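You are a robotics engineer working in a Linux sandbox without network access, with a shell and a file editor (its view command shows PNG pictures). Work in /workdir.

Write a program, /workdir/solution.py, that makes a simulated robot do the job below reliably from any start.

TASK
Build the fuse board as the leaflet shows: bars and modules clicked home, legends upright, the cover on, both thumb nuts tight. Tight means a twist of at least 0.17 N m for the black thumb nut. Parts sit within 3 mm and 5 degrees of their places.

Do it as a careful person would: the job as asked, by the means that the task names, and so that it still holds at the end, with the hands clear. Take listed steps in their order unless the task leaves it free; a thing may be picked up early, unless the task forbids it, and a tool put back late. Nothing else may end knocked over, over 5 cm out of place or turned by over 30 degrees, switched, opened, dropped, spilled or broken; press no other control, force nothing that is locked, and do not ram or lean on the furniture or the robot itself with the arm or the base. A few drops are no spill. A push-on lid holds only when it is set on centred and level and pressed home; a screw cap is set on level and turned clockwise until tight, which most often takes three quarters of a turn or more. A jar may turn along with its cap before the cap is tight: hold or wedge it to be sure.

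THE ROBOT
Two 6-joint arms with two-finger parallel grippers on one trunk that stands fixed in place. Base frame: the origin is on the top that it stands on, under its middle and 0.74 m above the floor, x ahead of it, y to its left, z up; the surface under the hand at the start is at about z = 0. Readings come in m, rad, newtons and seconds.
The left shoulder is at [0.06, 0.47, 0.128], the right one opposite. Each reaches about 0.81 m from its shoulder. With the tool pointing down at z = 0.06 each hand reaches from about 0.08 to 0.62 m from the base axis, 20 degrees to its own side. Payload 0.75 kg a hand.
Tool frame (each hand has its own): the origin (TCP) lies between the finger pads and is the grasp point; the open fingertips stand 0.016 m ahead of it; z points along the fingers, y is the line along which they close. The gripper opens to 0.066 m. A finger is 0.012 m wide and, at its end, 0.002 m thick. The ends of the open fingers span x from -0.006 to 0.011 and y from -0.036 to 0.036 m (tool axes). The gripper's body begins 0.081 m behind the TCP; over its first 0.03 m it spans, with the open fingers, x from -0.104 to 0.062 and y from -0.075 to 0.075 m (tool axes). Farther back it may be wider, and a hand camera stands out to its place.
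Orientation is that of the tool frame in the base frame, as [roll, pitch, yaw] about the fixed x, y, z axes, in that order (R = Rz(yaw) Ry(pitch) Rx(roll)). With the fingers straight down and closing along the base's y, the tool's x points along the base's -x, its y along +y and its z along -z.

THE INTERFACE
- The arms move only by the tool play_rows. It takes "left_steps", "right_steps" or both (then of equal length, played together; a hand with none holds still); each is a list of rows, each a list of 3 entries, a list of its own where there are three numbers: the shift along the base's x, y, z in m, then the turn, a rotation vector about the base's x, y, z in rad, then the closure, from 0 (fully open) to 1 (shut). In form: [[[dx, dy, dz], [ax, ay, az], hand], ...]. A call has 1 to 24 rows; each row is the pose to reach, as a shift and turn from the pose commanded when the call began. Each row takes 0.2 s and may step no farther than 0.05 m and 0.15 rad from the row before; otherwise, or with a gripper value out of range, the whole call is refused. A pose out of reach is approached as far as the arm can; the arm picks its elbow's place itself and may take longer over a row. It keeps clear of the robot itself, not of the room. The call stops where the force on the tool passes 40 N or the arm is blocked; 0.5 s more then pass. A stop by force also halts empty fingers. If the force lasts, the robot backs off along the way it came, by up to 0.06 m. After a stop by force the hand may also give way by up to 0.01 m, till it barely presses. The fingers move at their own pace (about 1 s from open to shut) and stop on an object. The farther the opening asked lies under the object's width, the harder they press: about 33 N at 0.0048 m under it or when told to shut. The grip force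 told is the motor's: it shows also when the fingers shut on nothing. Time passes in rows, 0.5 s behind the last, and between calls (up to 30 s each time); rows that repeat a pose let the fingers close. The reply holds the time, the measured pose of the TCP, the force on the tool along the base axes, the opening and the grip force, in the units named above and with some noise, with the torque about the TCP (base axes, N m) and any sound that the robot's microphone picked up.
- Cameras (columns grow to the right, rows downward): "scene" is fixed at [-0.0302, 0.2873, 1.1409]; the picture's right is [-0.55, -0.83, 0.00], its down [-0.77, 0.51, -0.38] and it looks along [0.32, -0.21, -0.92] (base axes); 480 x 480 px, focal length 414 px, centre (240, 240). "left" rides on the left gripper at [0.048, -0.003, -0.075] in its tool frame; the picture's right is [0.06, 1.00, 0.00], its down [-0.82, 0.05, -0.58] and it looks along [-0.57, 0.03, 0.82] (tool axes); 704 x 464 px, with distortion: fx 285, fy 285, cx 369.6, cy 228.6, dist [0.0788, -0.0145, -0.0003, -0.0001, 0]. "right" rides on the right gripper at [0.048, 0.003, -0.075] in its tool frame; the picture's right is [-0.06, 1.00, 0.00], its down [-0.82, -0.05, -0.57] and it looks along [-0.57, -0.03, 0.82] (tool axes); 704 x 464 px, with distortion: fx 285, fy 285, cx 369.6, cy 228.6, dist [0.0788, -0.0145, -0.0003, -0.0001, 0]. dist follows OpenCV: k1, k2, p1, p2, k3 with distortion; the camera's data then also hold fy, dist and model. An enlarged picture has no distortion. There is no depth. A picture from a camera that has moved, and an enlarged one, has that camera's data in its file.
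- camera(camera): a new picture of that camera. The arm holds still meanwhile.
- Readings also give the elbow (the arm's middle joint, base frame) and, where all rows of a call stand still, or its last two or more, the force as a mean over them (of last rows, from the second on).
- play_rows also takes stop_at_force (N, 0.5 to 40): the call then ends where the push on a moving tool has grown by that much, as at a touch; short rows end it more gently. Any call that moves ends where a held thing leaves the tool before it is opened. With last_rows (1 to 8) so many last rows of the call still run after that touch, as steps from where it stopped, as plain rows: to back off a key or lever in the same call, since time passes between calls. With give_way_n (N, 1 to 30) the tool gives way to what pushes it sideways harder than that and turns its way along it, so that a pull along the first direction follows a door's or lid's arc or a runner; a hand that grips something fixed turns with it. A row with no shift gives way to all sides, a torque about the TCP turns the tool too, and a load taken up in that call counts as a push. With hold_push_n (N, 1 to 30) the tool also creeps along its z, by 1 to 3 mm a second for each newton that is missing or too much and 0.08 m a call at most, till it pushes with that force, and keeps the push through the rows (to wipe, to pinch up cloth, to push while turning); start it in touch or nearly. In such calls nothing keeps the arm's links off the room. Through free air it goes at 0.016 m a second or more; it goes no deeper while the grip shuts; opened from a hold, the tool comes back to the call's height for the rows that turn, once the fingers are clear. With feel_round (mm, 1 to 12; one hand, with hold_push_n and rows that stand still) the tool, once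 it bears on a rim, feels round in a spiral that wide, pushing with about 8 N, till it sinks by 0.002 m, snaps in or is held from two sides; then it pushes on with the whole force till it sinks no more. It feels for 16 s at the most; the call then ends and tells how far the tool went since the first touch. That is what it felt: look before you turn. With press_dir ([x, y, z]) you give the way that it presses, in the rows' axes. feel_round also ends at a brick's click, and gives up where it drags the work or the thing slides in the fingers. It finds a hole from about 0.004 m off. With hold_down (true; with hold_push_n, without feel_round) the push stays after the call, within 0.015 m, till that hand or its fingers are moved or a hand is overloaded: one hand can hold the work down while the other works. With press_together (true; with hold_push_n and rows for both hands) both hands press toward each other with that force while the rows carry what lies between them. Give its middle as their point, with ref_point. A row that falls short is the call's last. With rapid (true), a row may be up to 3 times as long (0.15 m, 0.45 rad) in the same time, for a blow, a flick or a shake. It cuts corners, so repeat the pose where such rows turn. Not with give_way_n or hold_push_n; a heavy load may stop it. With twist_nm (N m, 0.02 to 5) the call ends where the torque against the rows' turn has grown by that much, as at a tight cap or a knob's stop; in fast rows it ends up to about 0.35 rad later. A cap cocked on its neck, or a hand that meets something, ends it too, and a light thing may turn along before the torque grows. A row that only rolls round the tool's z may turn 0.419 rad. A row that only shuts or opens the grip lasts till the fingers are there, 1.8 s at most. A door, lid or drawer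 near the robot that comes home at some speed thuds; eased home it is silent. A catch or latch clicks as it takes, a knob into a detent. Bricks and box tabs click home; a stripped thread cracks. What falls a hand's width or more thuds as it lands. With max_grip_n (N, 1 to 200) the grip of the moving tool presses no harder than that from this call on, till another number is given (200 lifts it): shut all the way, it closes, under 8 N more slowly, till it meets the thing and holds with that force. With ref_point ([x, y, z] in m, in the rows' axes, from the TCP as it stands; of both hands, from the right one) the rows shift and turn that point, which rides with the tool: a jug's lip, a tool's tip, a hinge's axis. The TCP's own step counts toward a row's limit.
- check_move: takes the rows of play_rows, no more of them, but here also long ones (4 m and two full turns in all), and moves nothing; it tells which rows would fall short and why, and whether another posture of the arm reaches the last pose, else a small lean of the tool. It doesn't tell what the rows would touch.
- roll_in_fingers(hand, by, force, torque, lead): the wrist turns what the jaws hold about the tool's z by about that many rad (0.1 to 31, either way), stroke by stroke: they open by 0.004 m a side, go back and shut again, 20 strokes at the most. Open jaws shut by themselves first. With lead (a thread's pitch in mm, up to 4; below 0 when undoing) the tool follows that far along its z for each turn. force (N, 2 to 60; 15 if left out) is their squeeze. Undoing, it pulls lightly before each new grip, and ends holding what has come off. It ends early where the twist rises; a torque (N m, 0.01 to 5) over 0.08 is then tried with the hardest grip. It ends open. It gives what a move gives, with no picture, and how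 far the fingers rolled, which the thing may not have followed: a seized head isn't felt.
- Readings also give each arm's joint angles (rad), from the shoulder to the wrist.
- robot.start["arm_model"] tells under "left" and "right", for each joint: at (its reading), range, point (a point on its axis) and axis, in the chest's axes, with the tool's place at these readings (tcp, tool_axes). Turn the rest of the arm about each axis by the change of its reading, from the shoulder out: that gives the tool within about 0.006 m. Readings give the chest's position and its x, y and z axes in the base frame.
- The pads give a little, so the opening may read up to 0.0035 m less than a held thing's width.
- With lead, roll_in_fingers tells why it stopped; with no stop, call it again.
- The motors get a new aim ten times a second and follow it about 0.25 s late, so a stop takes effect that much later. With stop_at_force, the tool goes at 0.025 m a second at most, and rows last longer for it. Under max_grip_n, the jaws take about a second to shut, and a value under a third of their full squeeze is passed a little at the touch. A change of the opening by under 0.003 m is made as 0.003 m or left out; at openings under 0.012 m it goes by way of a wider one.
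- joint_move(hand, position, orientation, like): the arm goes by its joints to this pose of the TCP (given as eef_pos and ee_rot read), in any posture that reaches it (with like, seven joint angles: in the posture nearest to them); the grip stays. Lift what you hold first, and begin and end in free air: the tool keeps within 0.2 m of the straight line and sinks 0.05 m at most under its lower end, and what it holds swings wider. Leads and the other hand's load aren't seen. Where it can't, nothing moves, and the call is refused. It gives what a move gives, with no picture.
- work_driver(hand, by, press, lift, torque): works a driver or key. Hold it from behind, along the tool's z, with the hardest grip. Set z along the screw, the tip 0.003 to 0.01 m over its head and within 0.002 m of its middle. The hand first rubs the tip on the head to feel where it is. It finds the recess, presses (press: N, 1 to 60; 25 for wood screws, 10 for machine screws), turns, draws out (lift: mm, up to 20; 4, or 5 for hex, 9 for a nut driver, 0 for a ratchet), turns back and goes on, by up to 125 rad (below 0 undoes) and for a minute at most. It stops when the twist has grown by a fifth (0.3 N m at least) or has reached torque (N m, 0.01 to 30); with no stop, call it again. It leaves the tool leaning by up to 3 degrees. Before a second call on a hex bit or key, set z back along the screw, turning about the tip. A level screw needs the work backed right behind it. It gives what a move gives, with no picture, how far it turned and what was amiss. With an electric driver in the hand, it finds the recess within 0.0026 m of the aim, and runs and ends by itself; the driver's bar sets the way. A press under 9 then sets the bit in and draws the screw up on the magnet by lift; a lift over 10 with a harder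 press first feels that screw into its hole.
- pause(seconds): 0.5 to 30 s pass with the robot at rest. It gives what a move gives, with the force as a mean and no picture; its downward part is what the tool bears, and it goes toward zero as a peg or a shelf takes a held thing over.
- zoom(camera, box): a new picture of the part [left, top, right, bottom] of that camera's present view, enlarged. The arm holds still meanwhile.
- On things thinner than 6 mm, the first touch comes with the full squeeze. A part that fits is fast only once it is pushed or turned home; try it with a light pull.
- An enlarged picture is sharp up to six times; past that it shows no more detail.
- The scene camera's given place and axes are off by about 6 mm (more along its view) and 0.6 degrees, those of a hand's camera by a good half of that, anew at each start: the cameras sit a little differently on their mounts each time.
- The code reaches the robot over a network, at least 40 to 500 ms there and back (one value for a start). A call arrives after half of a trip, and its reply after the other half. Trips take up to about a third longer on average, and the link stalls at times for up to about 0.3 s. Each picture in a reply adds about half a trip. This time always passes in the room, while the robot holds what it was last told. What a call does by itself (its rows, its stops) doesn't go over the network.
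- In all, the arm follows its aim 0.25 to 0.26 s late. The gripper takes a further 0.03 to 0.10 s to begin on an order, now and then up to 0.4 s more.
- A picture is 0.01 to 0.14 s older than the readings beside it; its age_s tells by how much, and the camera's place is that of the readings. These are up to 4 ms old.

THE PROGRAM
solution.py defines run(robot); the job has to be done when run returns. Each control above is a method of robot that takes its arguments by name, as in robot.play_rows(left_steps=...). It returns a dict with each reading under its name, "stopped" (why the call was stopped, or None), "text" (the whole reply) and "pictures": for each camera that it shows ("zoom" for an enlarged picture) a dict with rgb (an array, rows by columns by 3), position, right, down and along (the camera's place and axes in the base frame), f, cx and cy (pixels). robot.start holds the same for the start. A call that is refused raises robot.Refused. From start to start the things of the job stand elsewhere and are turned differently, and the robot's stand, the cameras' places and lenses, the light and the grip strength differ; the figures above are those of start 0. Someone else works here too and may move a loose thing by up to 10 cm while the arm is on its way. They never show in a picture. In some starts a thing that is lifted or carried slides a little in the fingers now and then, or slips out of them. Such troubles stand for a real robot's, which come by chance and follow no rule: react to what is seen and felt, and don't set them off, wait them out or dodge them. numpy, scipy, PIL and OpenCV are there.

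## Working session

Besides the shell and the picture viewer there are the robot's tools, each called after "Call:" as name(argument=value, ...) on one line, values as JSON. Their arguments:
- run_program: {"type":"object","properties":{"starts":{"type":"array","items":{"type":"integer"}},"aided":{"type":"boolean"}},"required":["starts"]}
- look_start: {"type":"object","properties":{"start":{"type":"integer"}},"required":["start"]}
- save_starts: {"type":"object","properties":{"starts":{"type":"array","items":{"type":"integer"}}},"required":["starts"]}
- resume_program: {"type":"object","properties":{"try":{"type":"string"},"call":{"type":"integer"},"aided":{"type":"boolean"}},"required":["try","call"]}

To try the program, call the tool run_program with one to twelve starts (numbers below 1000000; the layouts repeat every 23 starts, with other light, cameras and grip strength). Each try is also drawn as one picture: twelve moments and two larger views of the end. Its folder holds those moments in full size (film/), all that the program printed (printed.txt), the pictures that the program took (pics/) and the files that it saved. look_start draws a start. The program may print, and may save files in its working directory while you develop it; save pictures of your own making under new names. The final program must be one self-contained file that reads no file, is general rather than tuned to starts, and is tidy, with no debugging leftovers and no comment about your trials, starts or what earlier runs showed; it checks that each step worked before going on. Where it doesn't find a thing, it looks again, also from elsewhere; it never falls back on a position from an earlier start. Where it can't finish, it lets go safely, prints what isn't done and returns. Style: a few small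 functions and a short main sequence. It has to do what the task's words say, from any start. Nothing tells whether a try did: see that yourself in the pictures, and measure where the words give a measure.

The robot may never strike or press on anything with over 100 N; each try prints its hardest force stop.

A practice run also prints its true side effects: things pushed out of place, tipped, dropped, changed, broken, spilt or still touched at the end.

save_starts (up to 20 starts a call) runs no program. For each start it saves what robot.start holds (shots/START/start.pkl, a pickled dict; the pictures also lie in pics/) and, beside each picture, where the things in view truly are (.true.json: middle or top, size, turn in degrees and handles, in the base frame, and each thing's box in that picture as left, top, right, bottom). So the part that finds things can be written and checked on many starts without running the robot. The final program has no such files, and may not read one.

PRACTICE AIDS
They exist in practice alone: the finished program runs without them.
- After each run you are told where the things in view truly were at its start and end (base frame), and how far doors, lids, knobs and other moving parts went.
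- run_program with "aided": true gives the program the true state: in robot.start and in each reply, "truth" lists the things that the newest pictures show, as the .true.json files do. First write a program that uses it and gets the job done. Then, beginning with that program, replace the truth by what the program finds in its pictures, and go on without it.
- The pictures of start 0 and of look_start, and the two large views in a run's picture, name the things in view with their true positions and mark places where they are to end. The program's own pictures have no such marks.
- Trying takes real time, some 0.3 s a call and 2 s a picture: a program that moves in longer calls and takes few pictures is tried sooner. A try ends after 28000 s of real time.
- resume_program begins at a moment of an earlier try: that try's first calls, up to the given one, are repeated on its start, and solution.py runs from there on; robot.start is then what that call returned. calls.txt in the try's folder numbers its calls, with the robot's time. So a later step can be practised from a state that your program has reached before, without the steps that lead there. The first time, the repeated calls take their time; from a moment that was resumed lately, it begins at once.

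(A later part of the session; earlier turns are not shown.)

```bash
cd /workdir; cat src/i_plan.py src/e_arm.py
```

```text
# ---------------------------------------------------------------- planning

PAD = np.array([4, 0, 10]) * MM
Pick = namedtuple("Pick", "arm grasp opening")
Move = namedtuple("Move", "pick goal seats handover", defaults=[None])


class Grasp:
    """A way to hold a part: the tool's pose G in the part's frame, the width between the pads, and how poor it is."""

    def __init__(self, G, width, cost=0):
        self.G, self.width, self.cost = G, width, cost


@lru_cache(None)
def grasps(kind):
    found, pad = [], PAD * [kind is not NUT_KIND, 1, 1]
    for axis, width, points in kind.pinches:
        for point, angle, y in itertools.product(np.array(points) * MM, range(0, 360, 10), (axis, -axis)):
            z = rot(axis * angle * DEG) @ (X if axis[2] else Z)
            R = np.array([np.cross(y, z), y, z]).T
            G = pose(point - R @ pad, R)
            if clearance(hand(G, (width + 4) * MM), [(kind.shape, np.eye(4))], MM) > .5 * MM:
                found.append(Grasp(G, width * MM, 15 * np.linalg.norm(point - np.array(points[0]) * MM)))
    return found


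def lean(T):
    """The angle by which the tool points away from straight down."""
    return np.arccos(np.clip(-T[2, 2], -1, 1))


def strain(arm, T):
    """How near to its limits the arm is at this tool pose."""
    q = arm.solve(T, .08)
    return np.inf if q is None else .3 * (((2 * q - LOWEST - HIGHEST) / (HIGHEST - LOWEST)) ** 4).sum()


def passable(arm, poses, opening, things, margin, slack=0):
    """Whether the arm can take these tool poses with its fingers this far from the things; slack eases all limits."""
    for T in poses:
        q, (tips, palm) = arm.solve(T, .02 if slack else .08), hand(T, opening)
        if (q is None or clearance([tips], things, margin) < margin - slack
                or clearance([palm, *limbs(arm, q)], things, MM) < -slack or own_room(arm, q, opening) < -2 * slack):
            return False
    return True


def hovers(T, opening):
    """The high and the low pose from which the hand looks before it goes to T."""
    low = T @ pose(-.028 * Z)
    up = Z - .6 * T[:3, 2] * [1, 1, 0]
    return shifted(low, up * max(.02, CRUISE - lowest(hand(low, opening)))), low


def over(bench, kind, target, height):
    """The part's pose at this height on its way to the target; a module comes at a slant, to lie close to the last."""
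    return shifted(target, height * Z + kind.on_rail * bench.box[:3, 0] * (1.25 * height ** 2 + .05 * height - MM))


def release_opening(width):
    return max(.014, width + .005)


class Planner:
    """Seeks moves for one part, toward its seat, on the bench as it is now."""

    def __init__(self, bench, part, seat):
        self.bench, self.part, self.kind, self.shape, self.seat = bench, part, part.kind, part.kind.shape, seat
        self.obstacles, self.floors, self.things = bench.obstacles(part), bench.floors(), bench.things(part)
        self.targets, self.insertion, self.spots = map(lru_cache(None), (self.targets, self.insertion, self.spots))

    def opening(self, arm, grasp, T, slack=0):
        """How wide the hand opens to take the part at pose T by this grasp, or None if it cannot."""
        tool = shifted(T, -Z * clearance([(self.shape, T)], self.floors, 0)) @ grasp.G
        if not passable(arm, [tool], grasp.width + .01, self.floors, .7 * MM, slack):
            return None
        for more, margin in ((.018, .003), (.012, .002), (.007, .001)):
            opening = min(.066, max(.015, grasp.width + more))
            high, low = hovers(tool, opening)
            way_in = [tool, tool @ pose(-.012 * Z), low, moved(low, gap(low, high) / 3), high]
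            way_out = [shifted(tool, .015 * Z), shifted(tool, .04 * Z)]
            if passable(arm, way_in + way_out, opening, self.obstacles, margin, slack):
                return opening

    def picks(self, T, later=lambda arm, grasp: 0, serves=lambda arm, grasp: True):
        """The ways that serve to take the part from pose T, best first, counting what each costs later on."""
        options = [(arm, grasp) for grasp in grasps(self.kind) if lean(T @ grasp.G) < 50 * DEG
                   for arm in self.bench.arms if later(arm, grasp) < np.inf]
        costs = [grasp.cost + lean(T @ grasp.G) + strain(arm, T @ grasp.G) + later(arm, grasp)
                 for arm, grasp in options]
        for k in np.argsort(costs + self.bench.whim * self.bench.rng.random(len(costs)))[:np.isfinite(costs).sum()]:
            opening = serves(*options[k]) and self.opening(*options[k], T)
            if opening:
                yield Pick(*options[k], opening)

    def targets(self, arm, grasp):
        """The part's right poses at the seat, each with its cost to the arm at this grasp, best first."""
        poses = [self.seat @ pose(R=rot(Z * 2 * np.pi * k / self.kind.folds)) for k in range(self.kind.folds)]
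        steep = lean(grasp.G) < (1 if self.kind is NUT_KIND else 31) * DEG
        costs = [1.5 * lean(grasp.G) + strain(arm, T @ grasp.G) if steep else np.inf for T in poses]
        return sorted(zip(costs, poses), key=first)

    def clear_way(self, arm, grasp, target, slack=0):
        """Whether the hand has room to bring the part to the target and to let go there."""
        way = [over(self.bench, self.kind, target, height) @ grasp.G for height in (0, .01, .03, CRUISE - target[2, 3])]
        openings = grasp.width - .003, release_opening(grasp.width)
        return all(passable(arm, way, opening, self.things, MM, slack) for opening in openings)

    def insertion(self, arm, grasp):
        """The move's end if the arm can seat the part by this grasp: a list of one pose, else of none."""
        in_reach = (T for cost, T in self.targets(arm, grasp) if cost < np.inf)
        return next(([T] for T in in_reach if self.clear_way(arm, grasp, T)), [])

    def seat_is_free(self):
        others = [(part.kind.shape, part.T) for part in self.bench.loose(self.part)]
        return (clearance([(self.shape, shifted(self.seat, height * Z)) for height in (0, .02)], others) > MM
                and any(self.insertion(arm, grasp) for grasp in grasps(self.kind) for arm in self.bench.arms))

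    def directly(self, T):
        """The move that takes the part from pose T straight to its seat, or None."""
        for pick in self.picks(T, lambda arm, grasp: self.targets(arm, grasp)[0][0], self.insertion):
            return Move(pick, self.insertion(pick.arm, pick.grasp)[0], True)

    def meeting(self, give, take):
        """A pose in the air at which the part can pass from one hand to the other, or None."""
        a, b = give.grasp.G[:3, 2], take.grasp.G[:3, 2]
        across, down, way = normalised(a - b), normalised(a + b), -Y * give.arm.sign
        R = np.array([way, -Z, np.cross(way, -Z)]).T @ np.array([across, down, np.cross(across, down)])
        middle = (give.grasp.G[:3, 3] + take.grasp.G[:3, 3]) / 2
        poses = [pose([x, y, .15], rot(Z * yaw) @ rot(Y * tip) @ R) @ pose(-middle)
                 for x, y, yaw, tip in itertools.product((.25, .31), (-.03, .03), (0, -.4, .4), (0, -.3, .3))]
        for T in sorted(poses, key=lambda T: sum(strain(pick.arm, T @ pick.grasp.G) for pick in (give, take))):
            if all(passable(arm, [T @ grasp.G, T @ grasp.G @ pose(-.07 * Z)], opening, self.things, .015)
                   for arm, grasp, opening in (give, take)):
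                return T

    def by_hands(self, T):
        """The move that takes the part from pose T and passes it to the hand that seats it, or None."""
        pairs = []
        for give in itertools.islice(self.picks(T, lambda arm, grasp: -grasp.cost), 40):
            arm = self.bench.other(give.arm)
            for grasp in grasps(self.kind):
                if abs(give.grasp.G[:3, 2] @ grasp.G[:3, 2]) < .6 and self.insertion(arm, grasp):
                    take = Pick(arm, grasp, min(.066, grasp.width + .016))
                    room = clearance(hand(give.grasp.G, give.opening), hand(grasp.G, take.opening), .014)
                    cost = grasp.cost + self.targets(arm, grasp)[0][0] + lean(T @ give.grasp.G) / 2 - 60 * room
                    pairs += [(cost, give, take)] * int(room > .006)
        for _, give, take in sorted(pairs, key=first)[:40]:
            place = self.meeting(give, take)
            if place is not None:
                return Move(give, self.insertion(take.arm, take.grasp)[0], True, (take, place))

    def spots(self):
        """Level points of the bench with room for the part: the roomiest, and those on its way, first."""
        heights, found = height_map(self.things + trunk(self.bench.arms[0])), []
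        levels = [np.uint8(abs(heights - level) < 2 * MM) for level in (0, MAT_TOP)]
        room = sum(cv2.distanceTransform(level, cv2.DIST_L2, 5) for level in levels).ravel() * CELL
        spots = np.c_[np.mgrid[0:.7:CELL, -.7:.7:CELL].reshape(2, -1).T, heights.ravel()]
        detour = np.linalg.norm(spots - (self.part.T + self.seat)[:3, 3] / 2, axis=1)
        merit = room.clip(0, max(.05, self.shape.radius)) - .08 * detour
        merit[(room < min(self.shape.radius, .025)) | (abs(spots[:, :2] - [.31, .03]) > [.19, .45]).any(1)] = -np.inf
        while len(found) < 8 and merit.max() > -np.inf:
            found.append(spots[merit.argmax()])
            merit[np.linalg.norm(spots - found[-1], axis=1) < .06] = -np.inf
        return found

    def resting_places(self, arm, grasp, rests):
        """Poses on the bench, in one of these rests, at which the arm can leave the part held by this grasp."""
        options, rests = [], [R for R in rests if lean(pose(R=R) @ grasp.G) < 62 * DEG]
        for R, spot in itertools.product(rests, self.spots()):
            foot = pose(-R @ self.shape.middle * [1, 1, 0] - (self.shape.frame @ R[2]).min() * Z, R)
            poses = [pose(spot, rot(Z * yaw * DEG)) @ foot for yaw in range(0, 360, 30)]
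            options += enumerate(sorted(poses, key=lambda T: strain(arm, T @ grasp.G)))
        for _, T in sorted(options, key=first):
            tool, part = T @ grasp.G, [(self.shape, T)]
            way = [tool, shifted(tool, .03 * Z), shifted(tool, CRUISE * Z), tool @ pose(-.03 * Z)]
            if (passable(arm, way, min(.066, grasp.width + .012), self.things, .002)
                    and clearance(part, self.floors) > -MM and clearance(part, self.obstacles) > .008):
                yield T

    def by_the_bench(self, T, rests, onward):
        """The move that takes the part from pose T and leaves it in one of these rests, where onward finds a move."""
        def later(arm, grasp):
            least = min(lean(pose(R=R) @ grasp.G) for R in rests)
            return 1.2 * least if least < 62 * DEG else np.inf

        moves = (Move(pick, place, False) for pick in itertools.islice(self.picks(T, later), 5)
                 for place in itertools.islice(self.resting_places(pick.arm, pick.grasp, rests), 20))
        return next((move for move in itertools.islice(moves, 30) if onward(move.goal)), None)

    def soon(self, T):
        return self.directly(T) or self.by_the_bench(T, UPRIGHT, self.directly) or self.by_hands(T)

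    def next_move(self):
        """The first move on the shortest way from where the part lies to its seat, or None."""
        return self.soon(self.part.T) or self.by_the_bench(self.part.T, self.kind.rests[::-1], self.soon)

    def pushes(self, way):
        """Arms and tool poses from which the shut fingertips can shove the part by this shift."""
        part, middle = [(self.shape, self.part.T)], apply(self.part.T, self.shape.middle)
        heights = {lowest(part) + .004, np.clip(MAT_TOP + .004, lowest(part) + .004, middle[2] + .002)}
        tilts = [0 * Z] + [rot(Z * a * DEG) @ X * size for a in range(0, 360, 45) for size in (.3, .6)]
        poses = [pose([*middle[:2], z], rot(tilt) @ rot(Z * yaw * DEG) @ rot(Y * np.pi)) @ pose([-.004, 0, -.015])
                 for z in sorted(heights) for yaw in range(0, 360, 30) for tilt in tilts]
        options = [(lean(T) + strain(arm, T), arm, T) for arm in self.bench.arms for T in poses]
        for _, arm, inside in sorted((option for option in options if option[0] < np.inf), key=first):
            backs = np.arange(.008, self.shape.radius + .03, .003)
            behind = (shifted(inside, -normalised(way) * back) for back in backs)
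            for T in itertools.islice((T for T in behind if clearance(hand(T, 0), part, .002) >= .002), 1):
                if passable(arm, [T, shifted(T, way / 2), shifted(T, way), *hovers(T, 0)], 0, self.things, MM):
                    yield arm, T

    def next_shove(self):
        """The arm, its pose and the shift by which a part that cannot be taken is shoved to where it can, or None."""
        T, robot, options = self.part.T, trunk(self.bench.arms[0]), []
        ride = .003 if abs(T[2, :3]).max() > .997 else MAT_TOP
        for heading, length in itertools.product(range(0, 360, 20), (.02, .04)):
            way = rot(Z * heading * DEG) @ X * length
            halfway, after = ([(self.shape, shifted(T, way * share + ride * Z))] for share in (.5, 1))
            if clearance(halfway + after, self.things + robot, 0) >= 0:
                room, far = clearance(after, self.obstacles + robot, .04), np.linalg.norm(T[:2, 3] + way[:2] - MIDDLE)
                whim = .05 * self.bench.whim * self.bench.rng.random()
                options.append((whim + .2 * far - room - any(self.picks(shifted(T, way))), way))
        return next(((arm, T, way) for _, way in sorted(options, key=first) for arm, T in self.pushes(way)), None)


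# ---------------------------------------------------------------- arms

UPPER_ARM, FOREARM, HAND, REACH = np.array([.05955, 0, .3]), .3, .1997, .59
LOWEST, HIGHEST = np.array([-2, -1.7, .15, -2.95, .3, -2.98]), np.array([2, 1.17, 3, 2.95, 2.12, 2.98])
STIFFNESS = np.array([300, 300, 300, 100, 100, 100])
ENCODER_STEP = 1.53e-3

# How large an arm's errors may be.
ARM_ERRORS = np.r_[[.035] * 6,                          # the joints' offsets
                   .002, .002,                          # sag of shoulder and elbow under load
                   [2 * MM] * 3, [.5 * DEG] * 3,        # the tool on its flange
                   .03, .03, .004, .06,                 # the base's place and heading
                   [.6 * MM] * 3, [.15 * DEG] * 3]      # what is left, and changes with the posture


class Setback(Exception):
    """Something did not go as planned; the step can be tried anew."""


def links(q):
    """Poses of the upper arm, the forearm and the tool, from the shoulder."""
    upper = rot(Z * q[0]) @ rot(Y * q[1])
    fore = upper @ rot(Y * (q[2] - np.pi / 2))
    tool = fore @ rot(X * q[3]) @ rot(Y * q[4]) @ rot(X * q[5]) @ rot(Y * np.pi / 2)
    elbow = upper @ UPPER_ARM
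    return pose(R=upper), pose(elbow, fore), pose(elbow + FOREARM * fore[:, 0] + HAND * tool[:, 2], tool)


def joints_for(T):
    """Joint angles for a tool pose given from the shoulder, and how far out the wrist is."""
    wrist, upper = T[:3, 3] - HAND * T[:3, 2], np.linalg.norm(UPPER_ARM)
    out, span = np.hypot(*wrist[:2]), np.linalg.norm(wrist)
    swing = np.arctan2(wrist[1], wrist[0])
    rise = np.arctan2(wrist[2], out) + np.arccos(min(1, (upper ** 2 + span ** 2 - FOREARM ** 2) / (2 * upper * span)))
    lift = np.arctan2(UPPER_ARM[2], UPPER_ARM[0]) - rise
    dip = np.arctan2(upper * np.sin(rise) - wrist[2], out - upper * np.cos(rise))
    W = (rot(Z * swing) @ rot(Y * dip)).T @ T[:3, :3] @ rot(-Y * np.pi / 2)
    return np.array([swing, lift, dip - lift + np.pi / 2, np.arctan2(W[1, 0], -W[2, 0]),
                     np.arccos(np.clip(W[0, 0], -1, 1)), np.arctan2(W[0, 1], W[0, 2])]), span


def slope(function, x):
    """How the pose function(x) moves with each entry of x."""
    return np.array([gap(function(x), function(x + d)) for d in 1e-4 * np.eye(len(x))]).T / 1e-4


def weight_torque(q):
    """The torques that carry the arm's own weight."""
    dip = q[1] + q[2] - np.pi / 2
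    s4, c4, s5, c5 = np.sin(q[3]), np.cos(q[3]), np.sin(q[4]), np.cos(q[4])
    elbow = -3.9 * np.cos(dip) - .7 * (np.cos(dip) * c5 - np.sin(dip) * c4 * s5)
    shoulder = elbow - 22.3 * (rot(Y * q[1]) @ UPPER_ARM)[0]
    roll, pitch = .7 * np.cos(dip) * s4 * s5, .7 * (np.sin(dip) * s5 - np.cos(dip) * c4 * c5)
    return np.array([0, shoulder, elbow, roll, pitch, 0])


def lead(q, way):
    """By how much the command must lie ahead of joints that move this way, against sag and friction."""
    load = weight_torque(q)
    friction = np.array([1.75, .9 + 1.47 * abs(load[1]), 5.2, 2.1, 2.25, 2.7])
    return (load * [0, 2.2, 2.45, 20, 20, 0] + [0, -1.6, 2, 0, 0, 0] + way * friction) * 1e-3


class Arm:
    """One arm: its readings, its commands and what is known of its errors."""

    def __init__(self, robot, side):
        self.robot, self.side, self.sign = robot, side, 1 if side == "left" else -1
        self.signs = np.array([-1, 1, 1, -1, 1, -1]) if side == "left" else np.ones(6)
        self.shoulder = pose([.06, .47 * self.sign, .128])
        self.read(robot.start)
        self.eye = View(robot.start["pictures"][side])
        self.aim, self.synced, self.way, self.bias = self.q, False, np.ones(6, int), np.zeros((3, 6))
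        self.closure, self.held, self.grip, self.clicked = 0., None, None, False
        self.mount = inv(self.told(self.q)) @ self.eye.T
        self.forget()

    def forget(self):
        self.error, self.doubt = np.zeros(len(ARM_ERRORS)), np.diag(ARM_ERRORS ** 2)
        self.last_seen = self.tool()

    def read(self, reply):
        self.q = np.delete(reply[self.side + "_joint angles"], 2) * self.signs
        self.opening, self.force = reply[self.side + "_grip_width"], np.array(reply[self.side + "_contact_force"])
        self.reply = reply

    def told(self, q):
        return self.shoulder @ links(q)[2]

    def frames(self, q, error):
        """True poses of the base and of the tool on its flange, and the true joints' offsets."""
        in_hand = error[8:14] + error[18:]
        base = pose(error[14:17], rot(Z * error[17]))
        return base, pose(in_hand[:3], rot(in_hand[3:])), error[:6] + np.r_[0, error[6:8], 0, 0, 0] * weight_torque(q)

    def tool(self, q=None, error=None):
        """Where the tool truly is at these joint readings."""
        q = self.q if q is None else q
        base, in_hand, offsets = self.frames(q, self.error if error is None else error)
        return base @ self.told(q + offsets) @ in_hand

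    def solve(self, T, margin=0):
        """The joint readings that put the tool at T, or None where they come within the margin of their limits."""
        base, in_hand, _ = self.frames(self.q, self.error)
        q, span = joints_for(inv(base @ self.shoulder) @ T @ inv(in_hand))
        q = q - self.frames(q, self.error)[2]
        return q if span < REACH - margin / 8 and (q > LOWEST + margin).all() and (q < HIGHEST - margin).all() else None

    def expect(self):
        """Doubt in the tool's pose; what was learnt at the last look fades with the way gone since."""
        fade = np.ones(len(self.error))
        fade[18:] = .7 * np.exp(-apart(self.last_seen, self.tool()) @ [10, 3])
        self.error, self.last_seen = self.error * fade, self.tool()
        self.doubt = self.doubt * np.outer(fade, fade) + np.diag((1 - fade ** 2) * ARM_ERRORS ** 2)
        J = slope(lambda error: self.tool(error=error), self.error)
        return J @ self.doubt @ J.T

    def learn(self, T, doubt):
        """Takes in that the tool was seen to be at T."""
        for _ in range(2):
            J = slope(lambda error: self.tool(error=error), self.error)
            expected = J @ self.doubt @ J.T
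            gain = self.doubt @ J.T @ np.linalg.inv(expected)
            self.error = self.error + gain @ gap(self.tool(), T)
        self.doubt = self.doubt + gain @ (doubt - expected) @ gain.T

    def call(self, control, **arguments):
        """Uses a control of the robot, and notes what is heard and whether the command still holds."""
        try:
            self.read(getattr(self.robot, control)(**arguments))
        except self.robot.Refused as refusal:
            raise Setback(f"refused: {refusal}")
        CALL(self, control, arguments)
        heard = str(self.reply.get("heard"))
        self.clicked = (self.clicked or "snap" in heard) and "pop" not in heard
        self.synced &= control == "play_rows" and not self.reply["stopped"] and "out of reach" not in self.reply["text"]
        return self.reply

    def sync(self):
        """Gives the arm a known command again."""
        if not self.synced:
            self.aim = self.q + lead(self.q, 0)
            T = self.told(self.aim)
            self.call("joint_move", hand=self.side, position=T[:3, 3].tolist(),
                      orientation=Rotation.from_matrix(T[:3, :3]).as_euler("xyz").tolist())
            self.synced = True

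    def play(self, aims):
        """Commands these joint angles, one a row; longer steps are split."""
        self.sync()
        path = []
        for a, b in zip([self.aim, *aims], aims):
            n = int(max(apart(self.told(a), self.told(b)) / [.046, .138])) + 1
            path += [a + (b - a) * (k + 1) / n for k in range(n)]
        for some in np.array_split(path, -(-len(path) // 21)):
            steps = [gap(self.told(self.aim), self.told(q)) for q in some]
            rows, self.aim = [[step[:3].tolist(), step[3:].tolist(), self.closure] for step in steps], some[-1]
            self.call("play_rows", **{self.side + "_steps": rows})
            if not self.synced:
                raise Setback(f"the {self.side} arm fell short: {self.reply['stopped'] or 'out of reach'}")

    def follow(self, path):
        """Goes through these joint readings, leading each joint by its sag and friction. Tells which joints moved."""
        self.sync()
        aims, last, used = [self.aim], self.q, np.zeros(6, bool)
        for q in path:
            moving = abs(q - last) > .6 * ENCODER_STEP
            self.way = np.where(moving, np.sign(q - last), self.way).astype(int)
            aims.append(np.where(moving, q + lead(q, self.way) + self.bias[self.way, range(6)], aims[-1]))
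            last, used = np.where(moving, q, last), used | moving
        self.play(aims[1:])
        return used

    def move(self, path):
        """Follows a path through free air, and learns the joints' friction from where they come to rest."""
        used = self.follow(path)
        cells, lag = (self.way[used], np.flatnonzero(used)), self.aim - self.q - lead(self.q, self.way)
        self.bias[cells] += .35 * (lag[used].clip(-.012, .012) - self.bias[cells]).clip(-.01, .01)

    def line(self, T, step=.01):
        """Joint readings along the straight way to the tool pose T."""
        here = self.tool()
        n = int(max(apart(here, T) / [step, 5 * step])) + 1
        return [self.joints(moved(here, gap(here, T) * (k + 1) / n)) for k in range(n)]

    def withdraw(self, shift):
        """Moves by this shift, or by as much of it as is in reach."""
        here, n = self.tool(), int(np.linalg.norm(shift) / .008) + 1
        path = [self.solve(shifted(here, shift * (k + 1) / n), -.05) for k in range(n)]
        self.follow([self.q, *itertools.takewhile(lambda q: q is not None, path)])

    def joints(self, T):
        q = self.solve(T)
        if q is None:
            raise Setback(f"the {self.side} arm does not reach there")
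        return q

    def push(self, T, newtons):
        """Presses down toward the tool pose T with about this force and no pull sideways, and eases off."""
        q = self.joints(T)
        full = q + lead(q, self.way) - slope(self.told, q)[2] * newtons / STIFFNESS
        with suppress(Setback):
            self.play([self.aim + (full - self.aim) * min(k / 6, 1) for k in range(1, 10)])
        LOG("force", self.force)
        self.synced &= np.linalg.norm(self.force) < 32
        self.relax()

    def relax(self):
        """Stops pressing on whatever the tool touches."""
        self.play([self.q + lead(self.q, 0)])

    def open_to(self, opening):
        self.sync()
        self.closure = float(np.clip(1 - opening / .066, 0, 1))
        self.play([self.aim])
```

```bash
cd /workdir; cat src/f_bench.py src/h_look.py src/c_models.py
```

```text
# ---------------------------------------------------------------- the bench, and ways through it

MAT_TOP, CRUISE = .009, .105    # the height of the mat, and that at which things are carried
MIDDLE = np.array([.3, .03])    # the middle of what both arms reach


class Bench:
    """Both arms, the box and the parts that have been found; whim is how much chance there is in the planning."""

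    def __init__(self, robot):
        self.arms, self.box, self.parts = [Arm(robot, "left"), Arm(robot, "right")], None, []
        self.lost_at, self.whim, self.rng = None, 0, np.random.default_rng(0)

    def other(self, arm):
        return self.arms[arm is self.arms[0]]

    def floors(self):
        return [(MAT, self.box), (TABLE, self.box)]

    def assembly(self):
        return [(BOX, self.box)] + [(part.kind.shape, part.T) for part in self.parts if part.seated]

    def loose(self, but=None):
        return [part for part in self.parts if not part.seated and part not in (but, *(arm.held for arm in self.arms))]

    def obstacles(self, but=None):
        return self.assembly() + [(part.kind.shape, part.T) for part in self.loose(but)] + [(LEAFLET, self.box)]

    def things(self, but=None):
        """Shape and pose of all that is known to rest on the bench."""
        return [] if self.box is None else self.obstacles(but) + self.floors()


def hand(T, opening):
    return [(fingers(round(opening / MM), .6), T), (PALM, T)]


def load(arm, T):
    return [(arm.held.kind.shape, T @ inv(arm.grip))] if arm.held else []


def limbs(arm, q):
    base = arm.frames(q, arm.error)[0] @ arm.shoulder
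    return [(shape, base @ T) for shape, T in zip(ARM_LINKS, links(q))]


def body(arm, q):
    """Shape and pose of the hand, of what it holds and of the arm's links."""
    T = arm.tool(q)
    return hand(T, arm.opening) + load(arm, T) + limbs(arm, q)


def trunk(arm, shape=TRUNK):
    return [(shape, arm.frames(arm.q, arm.error)[0])]


def clearance(some, others, enough=.02):
    """The narrowest gap between two lists of things; wider gaps than enough are not measured."""
    for (a, A), (b, B) in itertools.product(some, others):
        T = inv(B) @ A
        middle, half = apply(T, a.middle), abs(T[:3, :3]) @ (a.high - a.low) / 2
        if (abs(middle - b.middle) < half + (b.high - b.low) / 2 + enough).all():
            for shape, points in ((b, apply(T, a.frame)), (a, apply(inv(T), b.frame))):
                points = points[(abs(points - shape.middle) < (shape.high - shape.low) / 2 + max(enough, 0)).all(1)]
                enough = shape.outside(points).min(initial=enough)
    return enough


def own_room(arm, q, opening):
    """How much room the hand has to spare from the robot's body, both truly and by the robot's own reckoning."""
    T, reckoned = arm.tool(q), [(TRUNK, np.eye(4)), (ARM_LINKS[0], arm.shoulder @ links(q)[0])]
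    return min(clearance(hand(T, opening) + load(arm, T), trunk(arm), .025),
               clearance(hand(arm.told(q), opening), reckoned, .025)) - .007


def lowest(things):
    return min(apply(T, shape.frame)[:, 2].min() for shape, T in things)


def between(arm, stops, shift, turn):
    """Joint readings from stop to stop, so close that the tool moves by about this shift or turn."""
    path = []
    for a, b in zip(stops, stops[1:]):
        poses = [arm.told(a + (b - a) * t) for t in np.linspace(0, 1, 9)]
        n = int(8 * max(max(apart(A, B) / [shift, turn]) for A, B in zip(poses, poses[1:]))) + 1
        path += [a + (b - a) * (k + 1) / n for k in range(n)]
    return path


def route(bench, arm, start, goal):
    """Stops of a free way from start to goal, grown from both ends: wide of everything, and high except at the ends."""
    obstacles, rng = bench.things() + body(bench.other(arm), bench.other(arm).q), np.random.default_rng(0)

    def room(q):
        things = body(arm, q)
        return np.array([lowest(things[:-2]), min(clearance(things, obstacles), own_room(arm, q, arm.opening) + .008)])

    def free(a, b, climb):
        for q in rng.permutation(between(arm, [a, b], .015, .08)):
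            needs = [there + apart(T, arm.tool(q)) @ [1, .05] * np.array([climb, .08]) for T, there in ends]
            if (room(q) < np.min([*needs, [CRUISE, .016]], axis=0) - [.003, .0015]).any():
                return False
        return True

    ends, trees = [(arm.tool(q), room(q)) for q in (start, goal)], ([[start]], [[goal]])
    if free(start, goal, .7):
        return [start, goal]
    for attempt in range(600):
        tree, climb, wild = trees[attempt % 2], .7 * (attempt < 400), min(attempt // 2, 10) / 10 * rng.random()
        way = tree[rng.integers(len(tree))][:3]
        step = wild * rng.normal([0, 0, .04, 0, 0, 0], [.08, .08, .04, .3, .3, .3])
        step[2] += (1 - wild) * max(0, CRUISE + .015 - room(way[-1])[0])
        q = arm.solve(moved(arm.tool(way[-1]), step))
        if q is not None and free(way[-1], q, climb):
            tree.append(way + [q])
            if free(trees[0][-1][-1], trees[1][-1][-1], climb):
                return trees[0][-1] + trees[1][-1][::-1]
    raise Setback(f"no free way for the {arm.side} arm")


def travel(bench, arm, goal):
    path = between(arm, route(bench, arm, arm.q, goal), .04, .12)
    arm.move(path + path[-1:])


def park(bench, arm):
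    """Takes the arm out of the other's way."""
    goal = arm.joints(pose([.28, .92 * arm.shoulder[1, 3], .3], rot(Y * np.pi)))
    if abs(goal - arm.q).max() > .1:
        travel(bench, arm, goal)


# ---------------------------------------------------------------- looking

SIGHT_LINE = rot(-Y * 13 * DEG)


def snap(arm, points=None):
    """An enlarged picture of the points, or of all the space before the fingers; its pose is in the tool frame."""
    size, to_camera = np.array(arm.eye.free.shape[::-1]), inv(arm.tool() @ arm.mount)
    uv = np.array([[150, 0], [590, 0]]) if points is None else arm.eye.pixels(apply(to_camera, points))
    low, high = uv.min(0).clip(0, size), uv.max(0).clip(0, size)
    half = size / 2 * np.clip(max((high - low + 40) / size), .3, .98)
    middle = np.clip((low + high) / 2, half, size - half)
    box = np.r_[middle - half, middle + half].astype(int).tolist()
    view = View(arm.robot.zoom(camera=arm.side, box=box)["pictures"]["zoom"])
    view.T = arm.mount
    return view


def place_view(bench, arm, view):
    """Gives the view its pose on the bench, and masks the robot in it."""
    other, view.T = bench.other(arm), arm.tool() @ arm.mount
    robot = [(fingers(round(arm.opening / MM), 1.2), arm.tool()), *hand(other.tool(), other.opening),
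             *limbs(other, other.q), *trunk(arm, TRUNK_MASK)]
    view.hide(apply(inv(view.T) @ T, corners) for shape, T in robot for corners in shape.corners)
    return view


def calibrate(bench, arm, view):
    """Corrects the view's pose, and the arm's errors, by the box and what is seated in it; gives the share matched."""
    doubt, built, T = arm.expect(), bench.assembly(), arm.tool()
    others = bench.things()[len(built):] + [thing for a in bench.arms for thing in load(a, a.tool())]
    if outline(place_view(bench, arm, view), built, others)[5].sum() < 800:
        return 0
    found, doubt, share = fit([view], built, others, T, doubt)
    LOG("cal", arm.side, share, gap(found, T) / U)
    if share > .3:
        arm.learn(T @ inv(found) @ T, doubt)
        view.T = arm.tool() @ arm.mount
    return share


def look(bench, arm, points=None):
    view = snap(arm, points)
    calibrate(bench, arm, view)
    return view


def viewpoint(bench, arm, point, distance, slant=(0, 0), rolls=range(-180, 180, 20)):
    """Joint readings at which the camera sees the point from this far, slanted from above as near as it can be."""
    found, toward = [], (arm.shoulder[:3, 3] - point) * [1, 1, 0]
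    for nearer, farther, roll in itertools.product((0, .15, .3, .5, .8, -.9, -1.5), (0, .07), rolls):
        back = normalised(np.r_[slant, 1] + nearer * normalised(toward))
        tilt = rot(np.cross(Z, back) / np.sinc(np.arccos(back[2]) / np.pi))
        R = tilt @ rot(Z * roll * DEG) @ rot(Y * np.pi) @ SIGHT_LINE.T
        q = arm.solve(pose(point + (distance + farther) * back - R @ arm.mount[:3, 3], R))
        if q is not None:
            found.append((6 * abs(nearer) + 70 * farther + abs(q - arm.q).max(), q))
    for _, q in sorted(found, key=first):
        if clearance(body(arm, q), bench.things()) > .019 and own_room(arm, q, arm.opening) > .012:
            return q
    raise Setback(f"the {arm.side} arm finds no place to look from")


def look_from(bench, arm, *where):
    travel(bench, arm, viewpoint(bench, arm, *where))
    return snap(arm)


def find_camera(bench, arm):
    """Finds how the camera sits on the hand by the open fingertips: they are what stays dark from view to view."""
    rolls = arm.sign * np.array([[30], [-30], [-90], [-150]]) + [-20, 0, 20]
    views = [look_from(bench, arm, np.r_[bench.rng.normal(MIDDLE, .02), 0], .28, (0, 0), some) for some in rolls]
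    views[0].image = np.max([view.image for view in views], axis=0)
    fits = [fit(views[:1], [(FINGERTIPS, T)], [(BACKDROP, T)], T, spread(2.5, .5))
            for T in map(pose, MM * np.array(lattice(*[(-6, 0, 6)] * 3)))]
    T, _, share = max(fits, key=itemgetter(2))
    LOG("mount", share, T[:3, 3] / MM, turn_of(T) / DEG)
    if share < .41:
        raise Setback(f"the {arm.side} camera does not show the fingertips well")
    arm.mount = inv(T) @ arm.mount


def align(bench, arm, point):
    """Seeks the box about this point, and calibrates the arm against it. Tells whether that held up."""
    arm.forget()
    view = look_from(bench, arm, point, .38, (0, 0), (-15, 0, 15))
    box, share = box_in(place_view(bench, arm, view))
    LOG("box seen", share, None if box is None else box[:3, 3] / MM)
    if share < .35:
        return False
    if bench.box is None:
        bench.box = pose([*box[:2, 3], MAT_TOP], rot(Z * np.arctan2(*box[1::-1, 0])))
    arm.learn(bench.box @ inv(box) @ arm.tool(), spread(2, .5))
    calibrate(bench, arm, view)
    for slant, roll in (((-.3, .3 * arm.sign), -90), ((.1, .3 * arm.sign), -150), ((-.4, 0), 30)):
        view = look_from(bench, arm, bench.box[:3, 3], .24, slant, arm.sign * roll + np.array([-20, 0, 20]))
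        if calibrate(bench, arm, view) < .38:
            return False
        SHOW("align", view, bench)
    return True


def find_box(bench):
    """Calibrates both arms against the box, and centres the bench's frame on the robot."""
    for arm in bench.arms:
        park(bench, bench.other(arm))
        find_camera(bench, arm)
        for x, y in ((.32, .03), (.3, -.06), (.3, .12), (.25, 0), (.38, 0)):
            if arm is bench.arms[0]:
                bench.box = None
            if align(bench, arm, np.array([x, y, 0])):
                break
        else:
            raise Setback("the box is not found")
        if arm is bench.arms[0]:
            arm.error[16], height = 0, arm.error[16]
            bench.box = inv(arm.frames(arm.q, arm.error)[0]) @ bench.box
            arm.error[14:18] = 0, 0, height, 0


def search(bench, views):
    """Adds the missing parts that these views show."""
    missing = [kind for kind in KINDS for _ in range(len(kind.seats) - sum(part.kind is kind for part in bench.parts))]
    found = discover(views, bench.things(), missing)
    bench.parts += found
    SHOW("search", views, bench)
    return found


def survey(bench):
    """Looks over the whole bench for the missing parts, from other sides each time."""
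    views, slant = [], bench.rng.uniform([-.25, -.2], [.1, .2]) * bool(bench.parts)
    for arm in bench.arms[::-1]:
        park(bench, bench.other(arm))
        for x, y in ((.47, .1), (.32, .12), (.17, .14), (.17, .33), (.32, .38), (.47, .38)):
            views.append(look_from(bench, arm, np.array([x, y * arm.sign, .02]), .36, slant, (-15, 0, 15)))
            calibrate(bench, arm, views[-1])
    search(bench, views)


def nearest_arm(bench, point):
    arm = bench.arms[int(point[1] < 0)]
    park(bench, bench.other(arm))
    return arm


def search_about(bench, point):
    """Looks from three sides for the missing parts near a point."""
    arm, views = nearest_arm(bench, point), []
    for slant in [(-.3, 0), (.1, .3), (.1, -.3)] + bench.rng.uniform(-.1, .1, (3, 2)):
        views.append(look_from(bench, arm, point, .3, slant))
        calibrate(bench, arm, views[-1])
    for part in search(bench, views):
        part.sure = True


def locate(bench, kind, seat):
    """The loose part of this kind at the seat, else the leftmost.

    One that is missing is sought where it was last, then all over, and then with all loose parts told apart anew.
    """
    if bench.lost_at is not None:
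        point, bench.lost_at = bench.lost_at, None
        search_about(bench, point)
    for attempt in range(4):
        parts = [part for part in bench.loose() if part.kind is kind]
        if parts:
            return max(parts, key=lambda part: part.T[1, 3] + (apart(part.T, seat)[0] < .04))
        if attempt == 2:
            bench.parts = [part for part in bench.parts if part.seated or part.kind is COVER_KIND]
        if attempt < 3:
            survey(bench)
    raise Setback(f"no {kind.name} is to be seen")


def lose(bench, part):
    """Forgets a part, so that it is sought anew, first where it was."""
    bench.parts = [other for other in bench.parts if other is not part]
    bench.lost_at = apply(part.T, part.kind.shape.middle) * [1, 1, 0] + .02 * Z


def measure(views, part, others):
    """The part's pose in these views, if it is about where it should be; else None."""
    sights, found = [Sight(view, others, [(part.kind.shape, part.T)]) for view in views], []
    for doubt in (1, 3):
        T, share = confirm(sights, part.kind, part.T, others, doubt)
        right = likeness(sights, part.kind, T[None], 2000)[1][0]
        SHOW("part", views[0], [(part.kind.shape, T)], others, part.kind.name, share, right, gap(part.T, T) / U)
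        if (share > .2 and right > .25 or share > .38 and right > .1) and lowest([(part.kind.shape, T)]) > -.008:
            found.append((share * right / doubt ** .15, T))
            if share > .4 and right > .6:
                break
    return max(found, key=first, default=(0, None))[1]


def see_part(bench, arm, part, *earlier_views):
    """Measures a part that lies before the hand, or that the other hand offers. Gives the view."""
    shape, giver, before = part.kind.shape, bench.other(arm), part.T
    view = look(bench, arm, apply(part.T, shape.middle) + block(-1, 1, -1, 1, 0, 0) * (shape.radius + .01))
    T = measure([view, *earlier_views], part, bench.things(part))
    if giver.held is part:
        part.T = before if T is None else T
        giver.grip = inv(part.T) @ before @ giver.grip
    elif T is None:
        lose(bench, part)
        raise Setback(f"the {part.kind.name} is not where it was")
    else:
        T, ray = levelled(shape, T), normalised(apply(T, shape.middle) - view.T[:3, 3])
        height = clearance([(shape, T)], bench.floors())
        part.T = shifted(T, ray * height / 2) if abs(height) < .004 else T
    if apart(before, part.T)[1] > 25 * DEG:
        raise Setback(f"the {part.kind.name} lies otherwise than it seemed")
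    return view


def see_aslant(bench, arm, part, axis, *earlier_views):
    """Measures a part from above and from the side: along this level axis, from the end that is nearer to the arm."""
    shape, side = part.kind.shape, axis * np.sign(axis @ (arm.shoulder - part.T)[:3, 3])
    travel(bench, arm, viewpoint(bench, arm, apply(part.T, shape.middle), .14 + 2 * shape.radius, .9 * side[:2]))
    see_part(bench, arm, part, *earlier_views)


def see_load(bench, arm):
    """Measures where the hand is, and how its part lies in it."""
    part, shape, found = arm.held, arm.held.kind.shape, []
    view = look(bench, arm, apply(arm.tool() @ inv(arm.grip), shape.frame) if shape is COVER else None)
    for doubt in (1, 4):
        cov = spread([1.5 * doubt, .4 * doubt, 1.5 * doubt], [1, 2.5 * doubt, 1], arm.tool())
        T, share = fit_part([view], shape, arm.tool() @ inv(arm.grip), bench.things(), cov)
        SHOW("load", view, [(shape, T), *bench.assembly()], bench.things()[len(bench.assembly()):], part.kind.name, share, gap(inv(arm.grip), inv(arm.tool()) @ T) / U)
        found.append((share / doubt ** .1, T))
        if share > .45:
            break
    share, T = max(found, key=first)
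    if share > .15:
        arm.grip = inv(T) @ arm.tool()
    part.T = arm.tool() @ inv(arm.grip)


def block(x0, x1, y0, y1, z0, z1):
    return np.array(list(itertools.product((x0, x1), (y0, y1), (z0, z1))), float)


def disc(x, y, radius, z0, z1, sides=12):
    turns = np.arange(sides) * 2 * np.pi / sides
    return np.array([[x + radius * np.cos(a), y + radius * np.sin(a), z] for a in turns for z in (z0, z1)])


def loft(*sections):
    """The corners of a piece with the given level sections, each as x0, x1, y0, y1, z."""
    return np.array([[x, y, z] for x0, x1, y0, y1, z in sections for x in (x0, x1) for y in (y0, y1)], float)


def lattice(xs, ys, zs):
    return list(itertools.product(xs, ys, zs))


def mirrored(axis, *pieces):
    return [(corners * (1 - flip * axis), colour) for corners, colour in pieces for flip in (0, 2)]


SOCKET = np.array([58, 61, 8])


def socket(side, colour):
    long = loft((-41.5, 41.5, 7.5, 10.5, 4), (-41.5, 41.5, 7.5, 10.5, 7.5), (-41.5, 41.5, 9, 10.5, 9))
    short = loft((38.5, 41.5, -10.5, 10.5, 4), (38.5, 41.5, -10.5, 10.5, 7.5), (40, 41.5, -10.5, 10.5, 9))
    walls = mirrored(Y, (long, colour)) + mirrored(X, (short, colour))
    return [(corners + SOCKET * [side, 1, 0], colour) for corners, _ in walls]


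def box_shape():
    """The box with its posts, studs, clips, rail and sockets, and the corners of the jig that it stands in."""
    jaw = loft((80, 90.6, 3.6, 6.6, 4), (80, 90.6, 3.6, 6.6, 14.5), (80, 90.6, 5.1, 6.6, 16))
    back = loft((90.6, 94.6, -6.6, 6.6, 4), (90.6, 94.6, -6.6, 6.6, 14.5), (92.1, 94.6, -6.6, 6.6, 16))
    clip = [(corners - 52 * Y, colour) for corners, colour in mirrored(Y, (jaw, "black")) + [(back, "black")]]
    jig = mirrored(Y, (block(112.6, 146.5, 95.9, 106.5, 0, 7), "wood"), (block(135.9, 146.5, 72.6, 95.9, 0, 7), "wood"))
    half = [(block(132, 135, -92, 92, 4, 30), "white"), (block(43.1, 76.9, 92, 95, 8, 30), "white"),
            (block(103.1, 135, 92, 95, 8, 30), "white"), (disc(112, -70, 5, 4, 61.5), "white"),
            (disc(112, -70, 3, 61.5, 75), "steel"), *clip,
            (loft((108.5, 118, -16, 16, 16), (108.5, 118, -16, 16, 27), (111, 118, -16, 16, 29)), "black"), *jig]
    return Shape([(block(-135, 135, -95, 95, 0, 4), "white"), (block(-135, 135, -95, -92, 4, 30), "white"),
                  (block(-135, 135, 92, 95, 4, 8), "white"), (block(-16.9, 16.9, 92, 95, 8, 30), "white"),
                  (block(-119.6, 119.6, -11.5, 11.5, 4, 14), "steel"),
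                  *mirrored(Y, (block(-119.6, 119.6, 11.5, 17.5, 15, 16), "steel")),
                  *mirrored(X, *half), *socket(-1, "blue"), *socket(1, "green")])


def module_shape(colour, ways):
    w, lever = 9 * ways - .25, 9 * ways - 2.6
    pieces = [(loft((1 - w, w - 1, -40, 40, 5), (-w, w, -41, 41, 6), (-w, w, -41, 41, 49)), "shell"),
              (block(-w, w, -22.5, 22.5, 49, 67), colour),
              *mirrored(Y, (loft((1.5 - w, w - 1.5, 19.5, 41, 0), (-w, w, 18, 41, 1.5), (-w, w, 18, 41, 5)), "shell"))]
    if colour != "grey":
        pieces += [(block(-lever, lever, -14, -7, 67, 75.5), "shell" if colour == "black" else "black")]
        pieces += [(disc(x, y, 3.5, 49, 49.2, 8), "screw") for x in ((0,), (-9, 9))[ways - 1] for y in (-32, 32)]
    return Shape(pieces)


def bar_shape(colour):
    return Shape([(loft((-37, 37, -6, 6, 0), (-38, 38, -7, 7, 1), (-38, 38, -7, 7, 16)), colour),
                  (block(-35, 35, -4.5, 4.5, 16, 24), "brass"),
                  *((disc(x, 0, 2.8, 24, 24.2, 10), "tin") for x in range(-28, 29, 8))])


def trunk_shape(grow):
    """The robot's column and the feet of its arms, wider by this many mm."""
    feet = mirrored(Y, (disc(60, 470, 113 + grow, 0, 88), "black"), (disc(60, 470, 65 + grow, 0, 170), "black"))
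    return Shape([(disc(0, 0, 52 + grow, 0, 70), "black"), (disc(0, 0, 30 + grow, 0, 900), "black"), *feet], 500)


@lru_cache(None)
def fingers(opening, grow):
    """Both fingers in the tool frame, this many mm apart and larger by a margin that grows away from the tips."""
    def piece(more, *sections):
        corners = loft(*((x0 - more, x1 + more, y0, y1 + more, z) for x0, x1, y0, y1, z in sections))
        return corners + opening / 2 * Y, "black"

    return Shape(mirrored(Y, piece(grow, (-1, 9.3, 0, 1.3, 16 + grow / 2), (-9.7, 15, 2, 15.4, -14)),
                          piece(2 * grow, (-9.7, 15, 2, 15.4, -14), (-22, 21, 4, 27, -40)),
                          piece(3 * grow, (-24, 26, 4, 27, -40), (-28, 30, 5, 30, -54), (-22, 22, 5, 30, -80))))


FINGERTIPS = Shape([(corners / MM, "black") for corners in fingers(66, 0).corners[:2]], 1, crease=-1)
BACKDROP = Shape([(block(-900, 900, -900, 900, 200, 210), "white")], 900)
PALM = Shape([(block(-28, 28, -83, 83, -114, -72), "black"), (block(-49, 40, -28, 28, -146, -74), "black"),
              (block(20, 70, -19, 19, -104, -64), "black"), (block(-112, -45, -32, 32, -150, -86), "black"),
              (block(-45, 45, -45, 45, -237, -135), "black")], 10)
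ARM_LINKS = (Shape([(loft((-35, 25, -45, 45, -30), (-35, 103, -45, 45, 335)), "black")], 25),
             Shape([(block(0, 330, -40, 40, -35, 35), "black")], 25))
BOX = box_shape()
MAT = Shape([(block(-450, 450, -120, 210, -9, -.3), "wood"), (block(-444, 444, -114, 204, -.3, 0), "mat")], 10)
TABLE = Shape([(block(-900, 700, -400, 500, -30, -9), "wood")], 500)
LEAFLET = Shape([(loft((-212, 212, 220, 400, -9), (-212, 212, 358, 364, 256)), "paper")], 500)
TRUNK, TRUNK_MASK = trunk_shape(0), trunk_shape(10)
GROMMET = Shape([*mirrored(Y, (loft((-17, 17, 3, 6, 0), (-17, 17, 2, 6, 2), (-17, 17, 2, 6, 25)), "black")),
                 (block(-12.5, 12.5, -2, 2, 4, 24.5), "hole"), (block(-12.5, 12.5, -2, 2, 24.5, 25), "black")], 2)
BUSBAR = Shape([(block(-90, 90, -3, 3, 0, 24), "orange"),
                *((block(x - 2.8, x + 2.8, 3, 22, 0, 1.5), "copper") for x in range(-72, 73, 18))])
COVER = Shape([*mirrored(Y, (block(-135, 135, 92, 95, 0, 32), "white"), (block(-135, 135, 23, 95, 32, 35), "white"),
                         (block(-112, 112, 23, 26, 35, 47.5), "white")),
               *mirrored(X, (block(132, 135, -92, 92, 0, 32), "white"), (block(109, 135, -23, 23, 32, 35), "white"),
                         (block(109, 112, -23, 23, 35, 47.5), "white"), (disc(112, -70, 4.2, 35, 35.2), "hole"))])
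NUT = Shape([(disc(0, 0, 12.6, 4, 16), "black"), (disc(0, 0, 8, 0, 4), "black"),
             (disc(0, 0, 3.3, 16, 16.2), "hole")], 2)

UPRIGHT, ON_X, ON_Y, UPSIDE_DOWN = ([rot(axis * a * DEG) for a in angles] for axis, angles in
                                    ((X, [0]), (Y, [90, -90]), (X, [90, -90]), (X, [180])))


class Kind:
    """A kind of part; lengths are given in mm.

    key: its telling colour; rests: the ways it likes to lie; seats: its places in the box;
    pinches: the axis, width and points of each way to hold it; entry: how far over its seat it first touches;
    play: how far aside it may be there if it is to click home; folds: how often it looks the same in a full turn.
    """

    def __init__(self, name, shape, key, rests, seats=(), pinches=(), entry=0, play=0, folds=1):
        self.name, self.shape, self.key, self.rests, self.pinches = name, shape, PAINT[key], rests, pinches
        self.seats = [pose(np.array(seat) * MM) for seat in seats]
        self.entry, self.play, self.folds, self.on_rail = entry * MM, play * MM, folds, shape.high[2] > .06


def module(name, ways, *places):
    colour, aside = name.split()[0].replace("white", "shell"), (0, -3.5 * ways, 3.5 * ways)
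    pinches = [(Y, 45, lattice(aside, [0], [57.5, 60, 62.5])),
               (X, 18 * ways - .5, [(0, 0, 55), *lattice([0], [-28, 0, 28], [35])])]
    return Kind(name, module_shape(colour, ways), colour, UPRIGHT + ON_X, [(x, 0, 11) for x in places], pinches,
                entry=5, play=1.3, folds=1 + (colour == "grey"))


def bar(name, place):
    colour, along = name.split()[0], (0, -12, 12, -28, 28)
    pinches = [(Y, 14, lattice(along, [0], [13, 15])), (Z, 24, lattice(along, [-4, -2, 2, 4], [12]))]
    return Kind(name, bar_shape(colour), colour, UPRIGHT + ON_Y[:1], [(place, 61, 4)], pinches,
                entry=5, play=1.8, folds=2)


GROMMET_KIND = Kind("grommet", GROMMET, "black", UPRIGHT + ON_Y[:1], [(x, 93.5, 4) for x in (-90, -30, 30, 90)],
                    [(Y, 12, lattice([0], [0], [15, 12.5, 19])),
                     (X, 34, lattice([0], [0, -2.5, 2.5, -4.5, 4.5], [12.5, 17]))], entry=26, folds=2)
BUSBAR_KIND = Kind("busbar", BUSBAR, "orange", UPRIGHT + ON_Y, [(0, -52, 4)],
                   [(Y, 6, lattice([0, -20, 20], [0], [14])),
                    (Z, 24, lattice([-9, 9, -27, 27, -45, 45], [-3, 0, 4.5], [12]))], entry=12)
COVER_KIND = Kind("cover", COVER, "white", UPRIGHT, [(0, 0, 30)],
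                  [(Y, 52, lattice([0, -15, 15], [0], [42.5]))], entry=16)
NUT_KIND = Kind("thumb nut", NUT, "black", UPRIGHT, [(-112, -70, 65), (112, -70, 65)],
                [(rot(Z * a * DEG) @ X, 25, [(0, 0, 10)]) for a in range(0, 180, 30)], entry=10, folds=12)
MODULES = [module("red main switch", 2, -90), module("white trip switch", 2, -54), module("black breaker", 1, -27),
           module("purple breaker", 1, -9, 9), module("yellow breaker", 1, 27), module("blue breaker", 1, 45, 63),
           module("green breaker", 1, 81), module("grey blank", 1, 99)]

# The leaflet's order.
KINDS = [GROMMET_KIND, bar("blue neutral bar", -58), bar("green earth bar", 58), BUSBAR_KIND, *MODULES,
         COVER_KIND, NUT_KIND]
```

```bash
cd /workdir; for s in 73 81 75; do echo == $s; grep -n "SETBACK\|FAILED\|=====" runs/027_start$s/log.txt | head -24 | cut -c1-110; done
```

```text
== 73
49:  124 c37 ===== 0 grommet 207
67:  179 c53 ===== 1 grommet 303
85:  219 c69 ===== 2 grommet 387
104:  263 c88 ===== 3 grommet 492
124:  314 c108 ===== 4 blue neutral bar 617
155:  368 c134 ===== 5 green earth bar 757
185:  443 c161 ===== 6 busbar 897
219:  544 c196 ===== 7 red main switch 1055
275:  688 c256 SETBACK the red main switch does not click home
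300:  735 c275 ===== 8 white trip switch 1374
339:  806 c313 ===== 9 black breaker 1569
369:  867 c344 ===== 10 purple breaker 1751
386:  905 c360 ===== 11 purple breaker 1830
401:  943 c376 ===== 12 yellow breaker 1907
419:  982 c394 ===== 13 blue breaker 1995
449: 1042 c425 ===== 14 blue breaker 2157
479: 1103 c456 ===== 15 green breaker 2321
494: 1135 c471 ===== 16 grey blank 2387
525: 1230 c508 ===== 17 cover 2568
549: 1274 c527 ===== 18 thumb nut 2661
582: 1354 c560 SETBACK the left arm does not reach there
583: 1357 c562 SETBACK no place to put the thumb nut down
584: 1360 c564 SETBACK no place to put the thumb nut down
585: 1363 c566 SETBACK no place to put the thumb nut down
== 81
49:  124 c37 ===== 0 grommet 241
51:  153 c38 SETBACK the grommet lies otherwise than it seemed
82:  243 c75 ===== 1 grommet 445
105:  289 c93 ===== 2 grommet 545
136:  376 c128 ===== 3 grommet 729
154:  411 c144 ===== 4 blue neutral bar 810
184:  506 c176 ===== 5 green earth bar 970
212:  580 c203 ===== 6 busbar 1092
240:  676 c234 ===== 7 red main switch 1242
326:  874 c322 SETBACK the red main switch does not click home
412: 1037 c415 SETBACK the red main switch does not click home
441: 1099 c449 ===== 8 white trip switch 2351
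471: 1193 c485 ===== 9 black breaker 2530
507: 1270 c526 ===== 10 purple breaker 2749
604: 1441 c625 SETBACK the purple breaker does not click home
680: 1593 c708 ===== 11 purple breaker 3764
753: 1724 c778 SETBACK the purple breaker does not click home
777: 1784 c806 ===== 12 yellow breaker 4283
839: 1906 c871 SETBACK the yellow breaker does not click home
842: 1915 c875 SETBACK the right arm fell short: stopped in row 10 (right hand): the held thing left the tool;
922: 2078 c958 SETBACK the yellow breaker does not click home
992: 2206 c1029 SETBACK the yellow breaker does not click home
1059: 2329 c1096 SETBACK the yellow breaker does not click home
1131: 2470 c1170 SETBACK the yellow breaker does not click home
== 75
48:  114 c37 ===== 0 grommet 231
66:  171 c55 ===== 1 grommet 326
90:  225 c79 ===== 2 grommet 447
108:  259 c95 ===== 3 grommet 526
132:  312 c120 ===== 4 blue neutral bar 671
211:  454 c196 SETBACK the blue neutral bar does not click home
212:  459 c199 SETBACK no place to put the blue neutral bar down
213:  463 c202 SETBACK no place to put the blue neutral bar down
214:  467 c205 SETBACK no place to put the blue neutral bar down
215:  471 c208 SETBACK no place to put the blue neutral bar down
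216:  474 c211 SETBACK no place to put the blue neutral bar down
217:  478 c214 SETBACK no place to put the blue neutral bar down
218:  482 c217 SETBACK no place to put the blue neutral bar down
219:  485 c220 SETBACK no place to put the blue neutral bar down
220:  489 c223 SETBACK no place to put the blue neutral bar down
221:  489 c223 FAILED no place to put the blue neutral bar down
222:  493 c226 SETBACK no place to put the blue neutral bar down
223:  496 c229 SETBACK no place to put the blue neutral bar down
```

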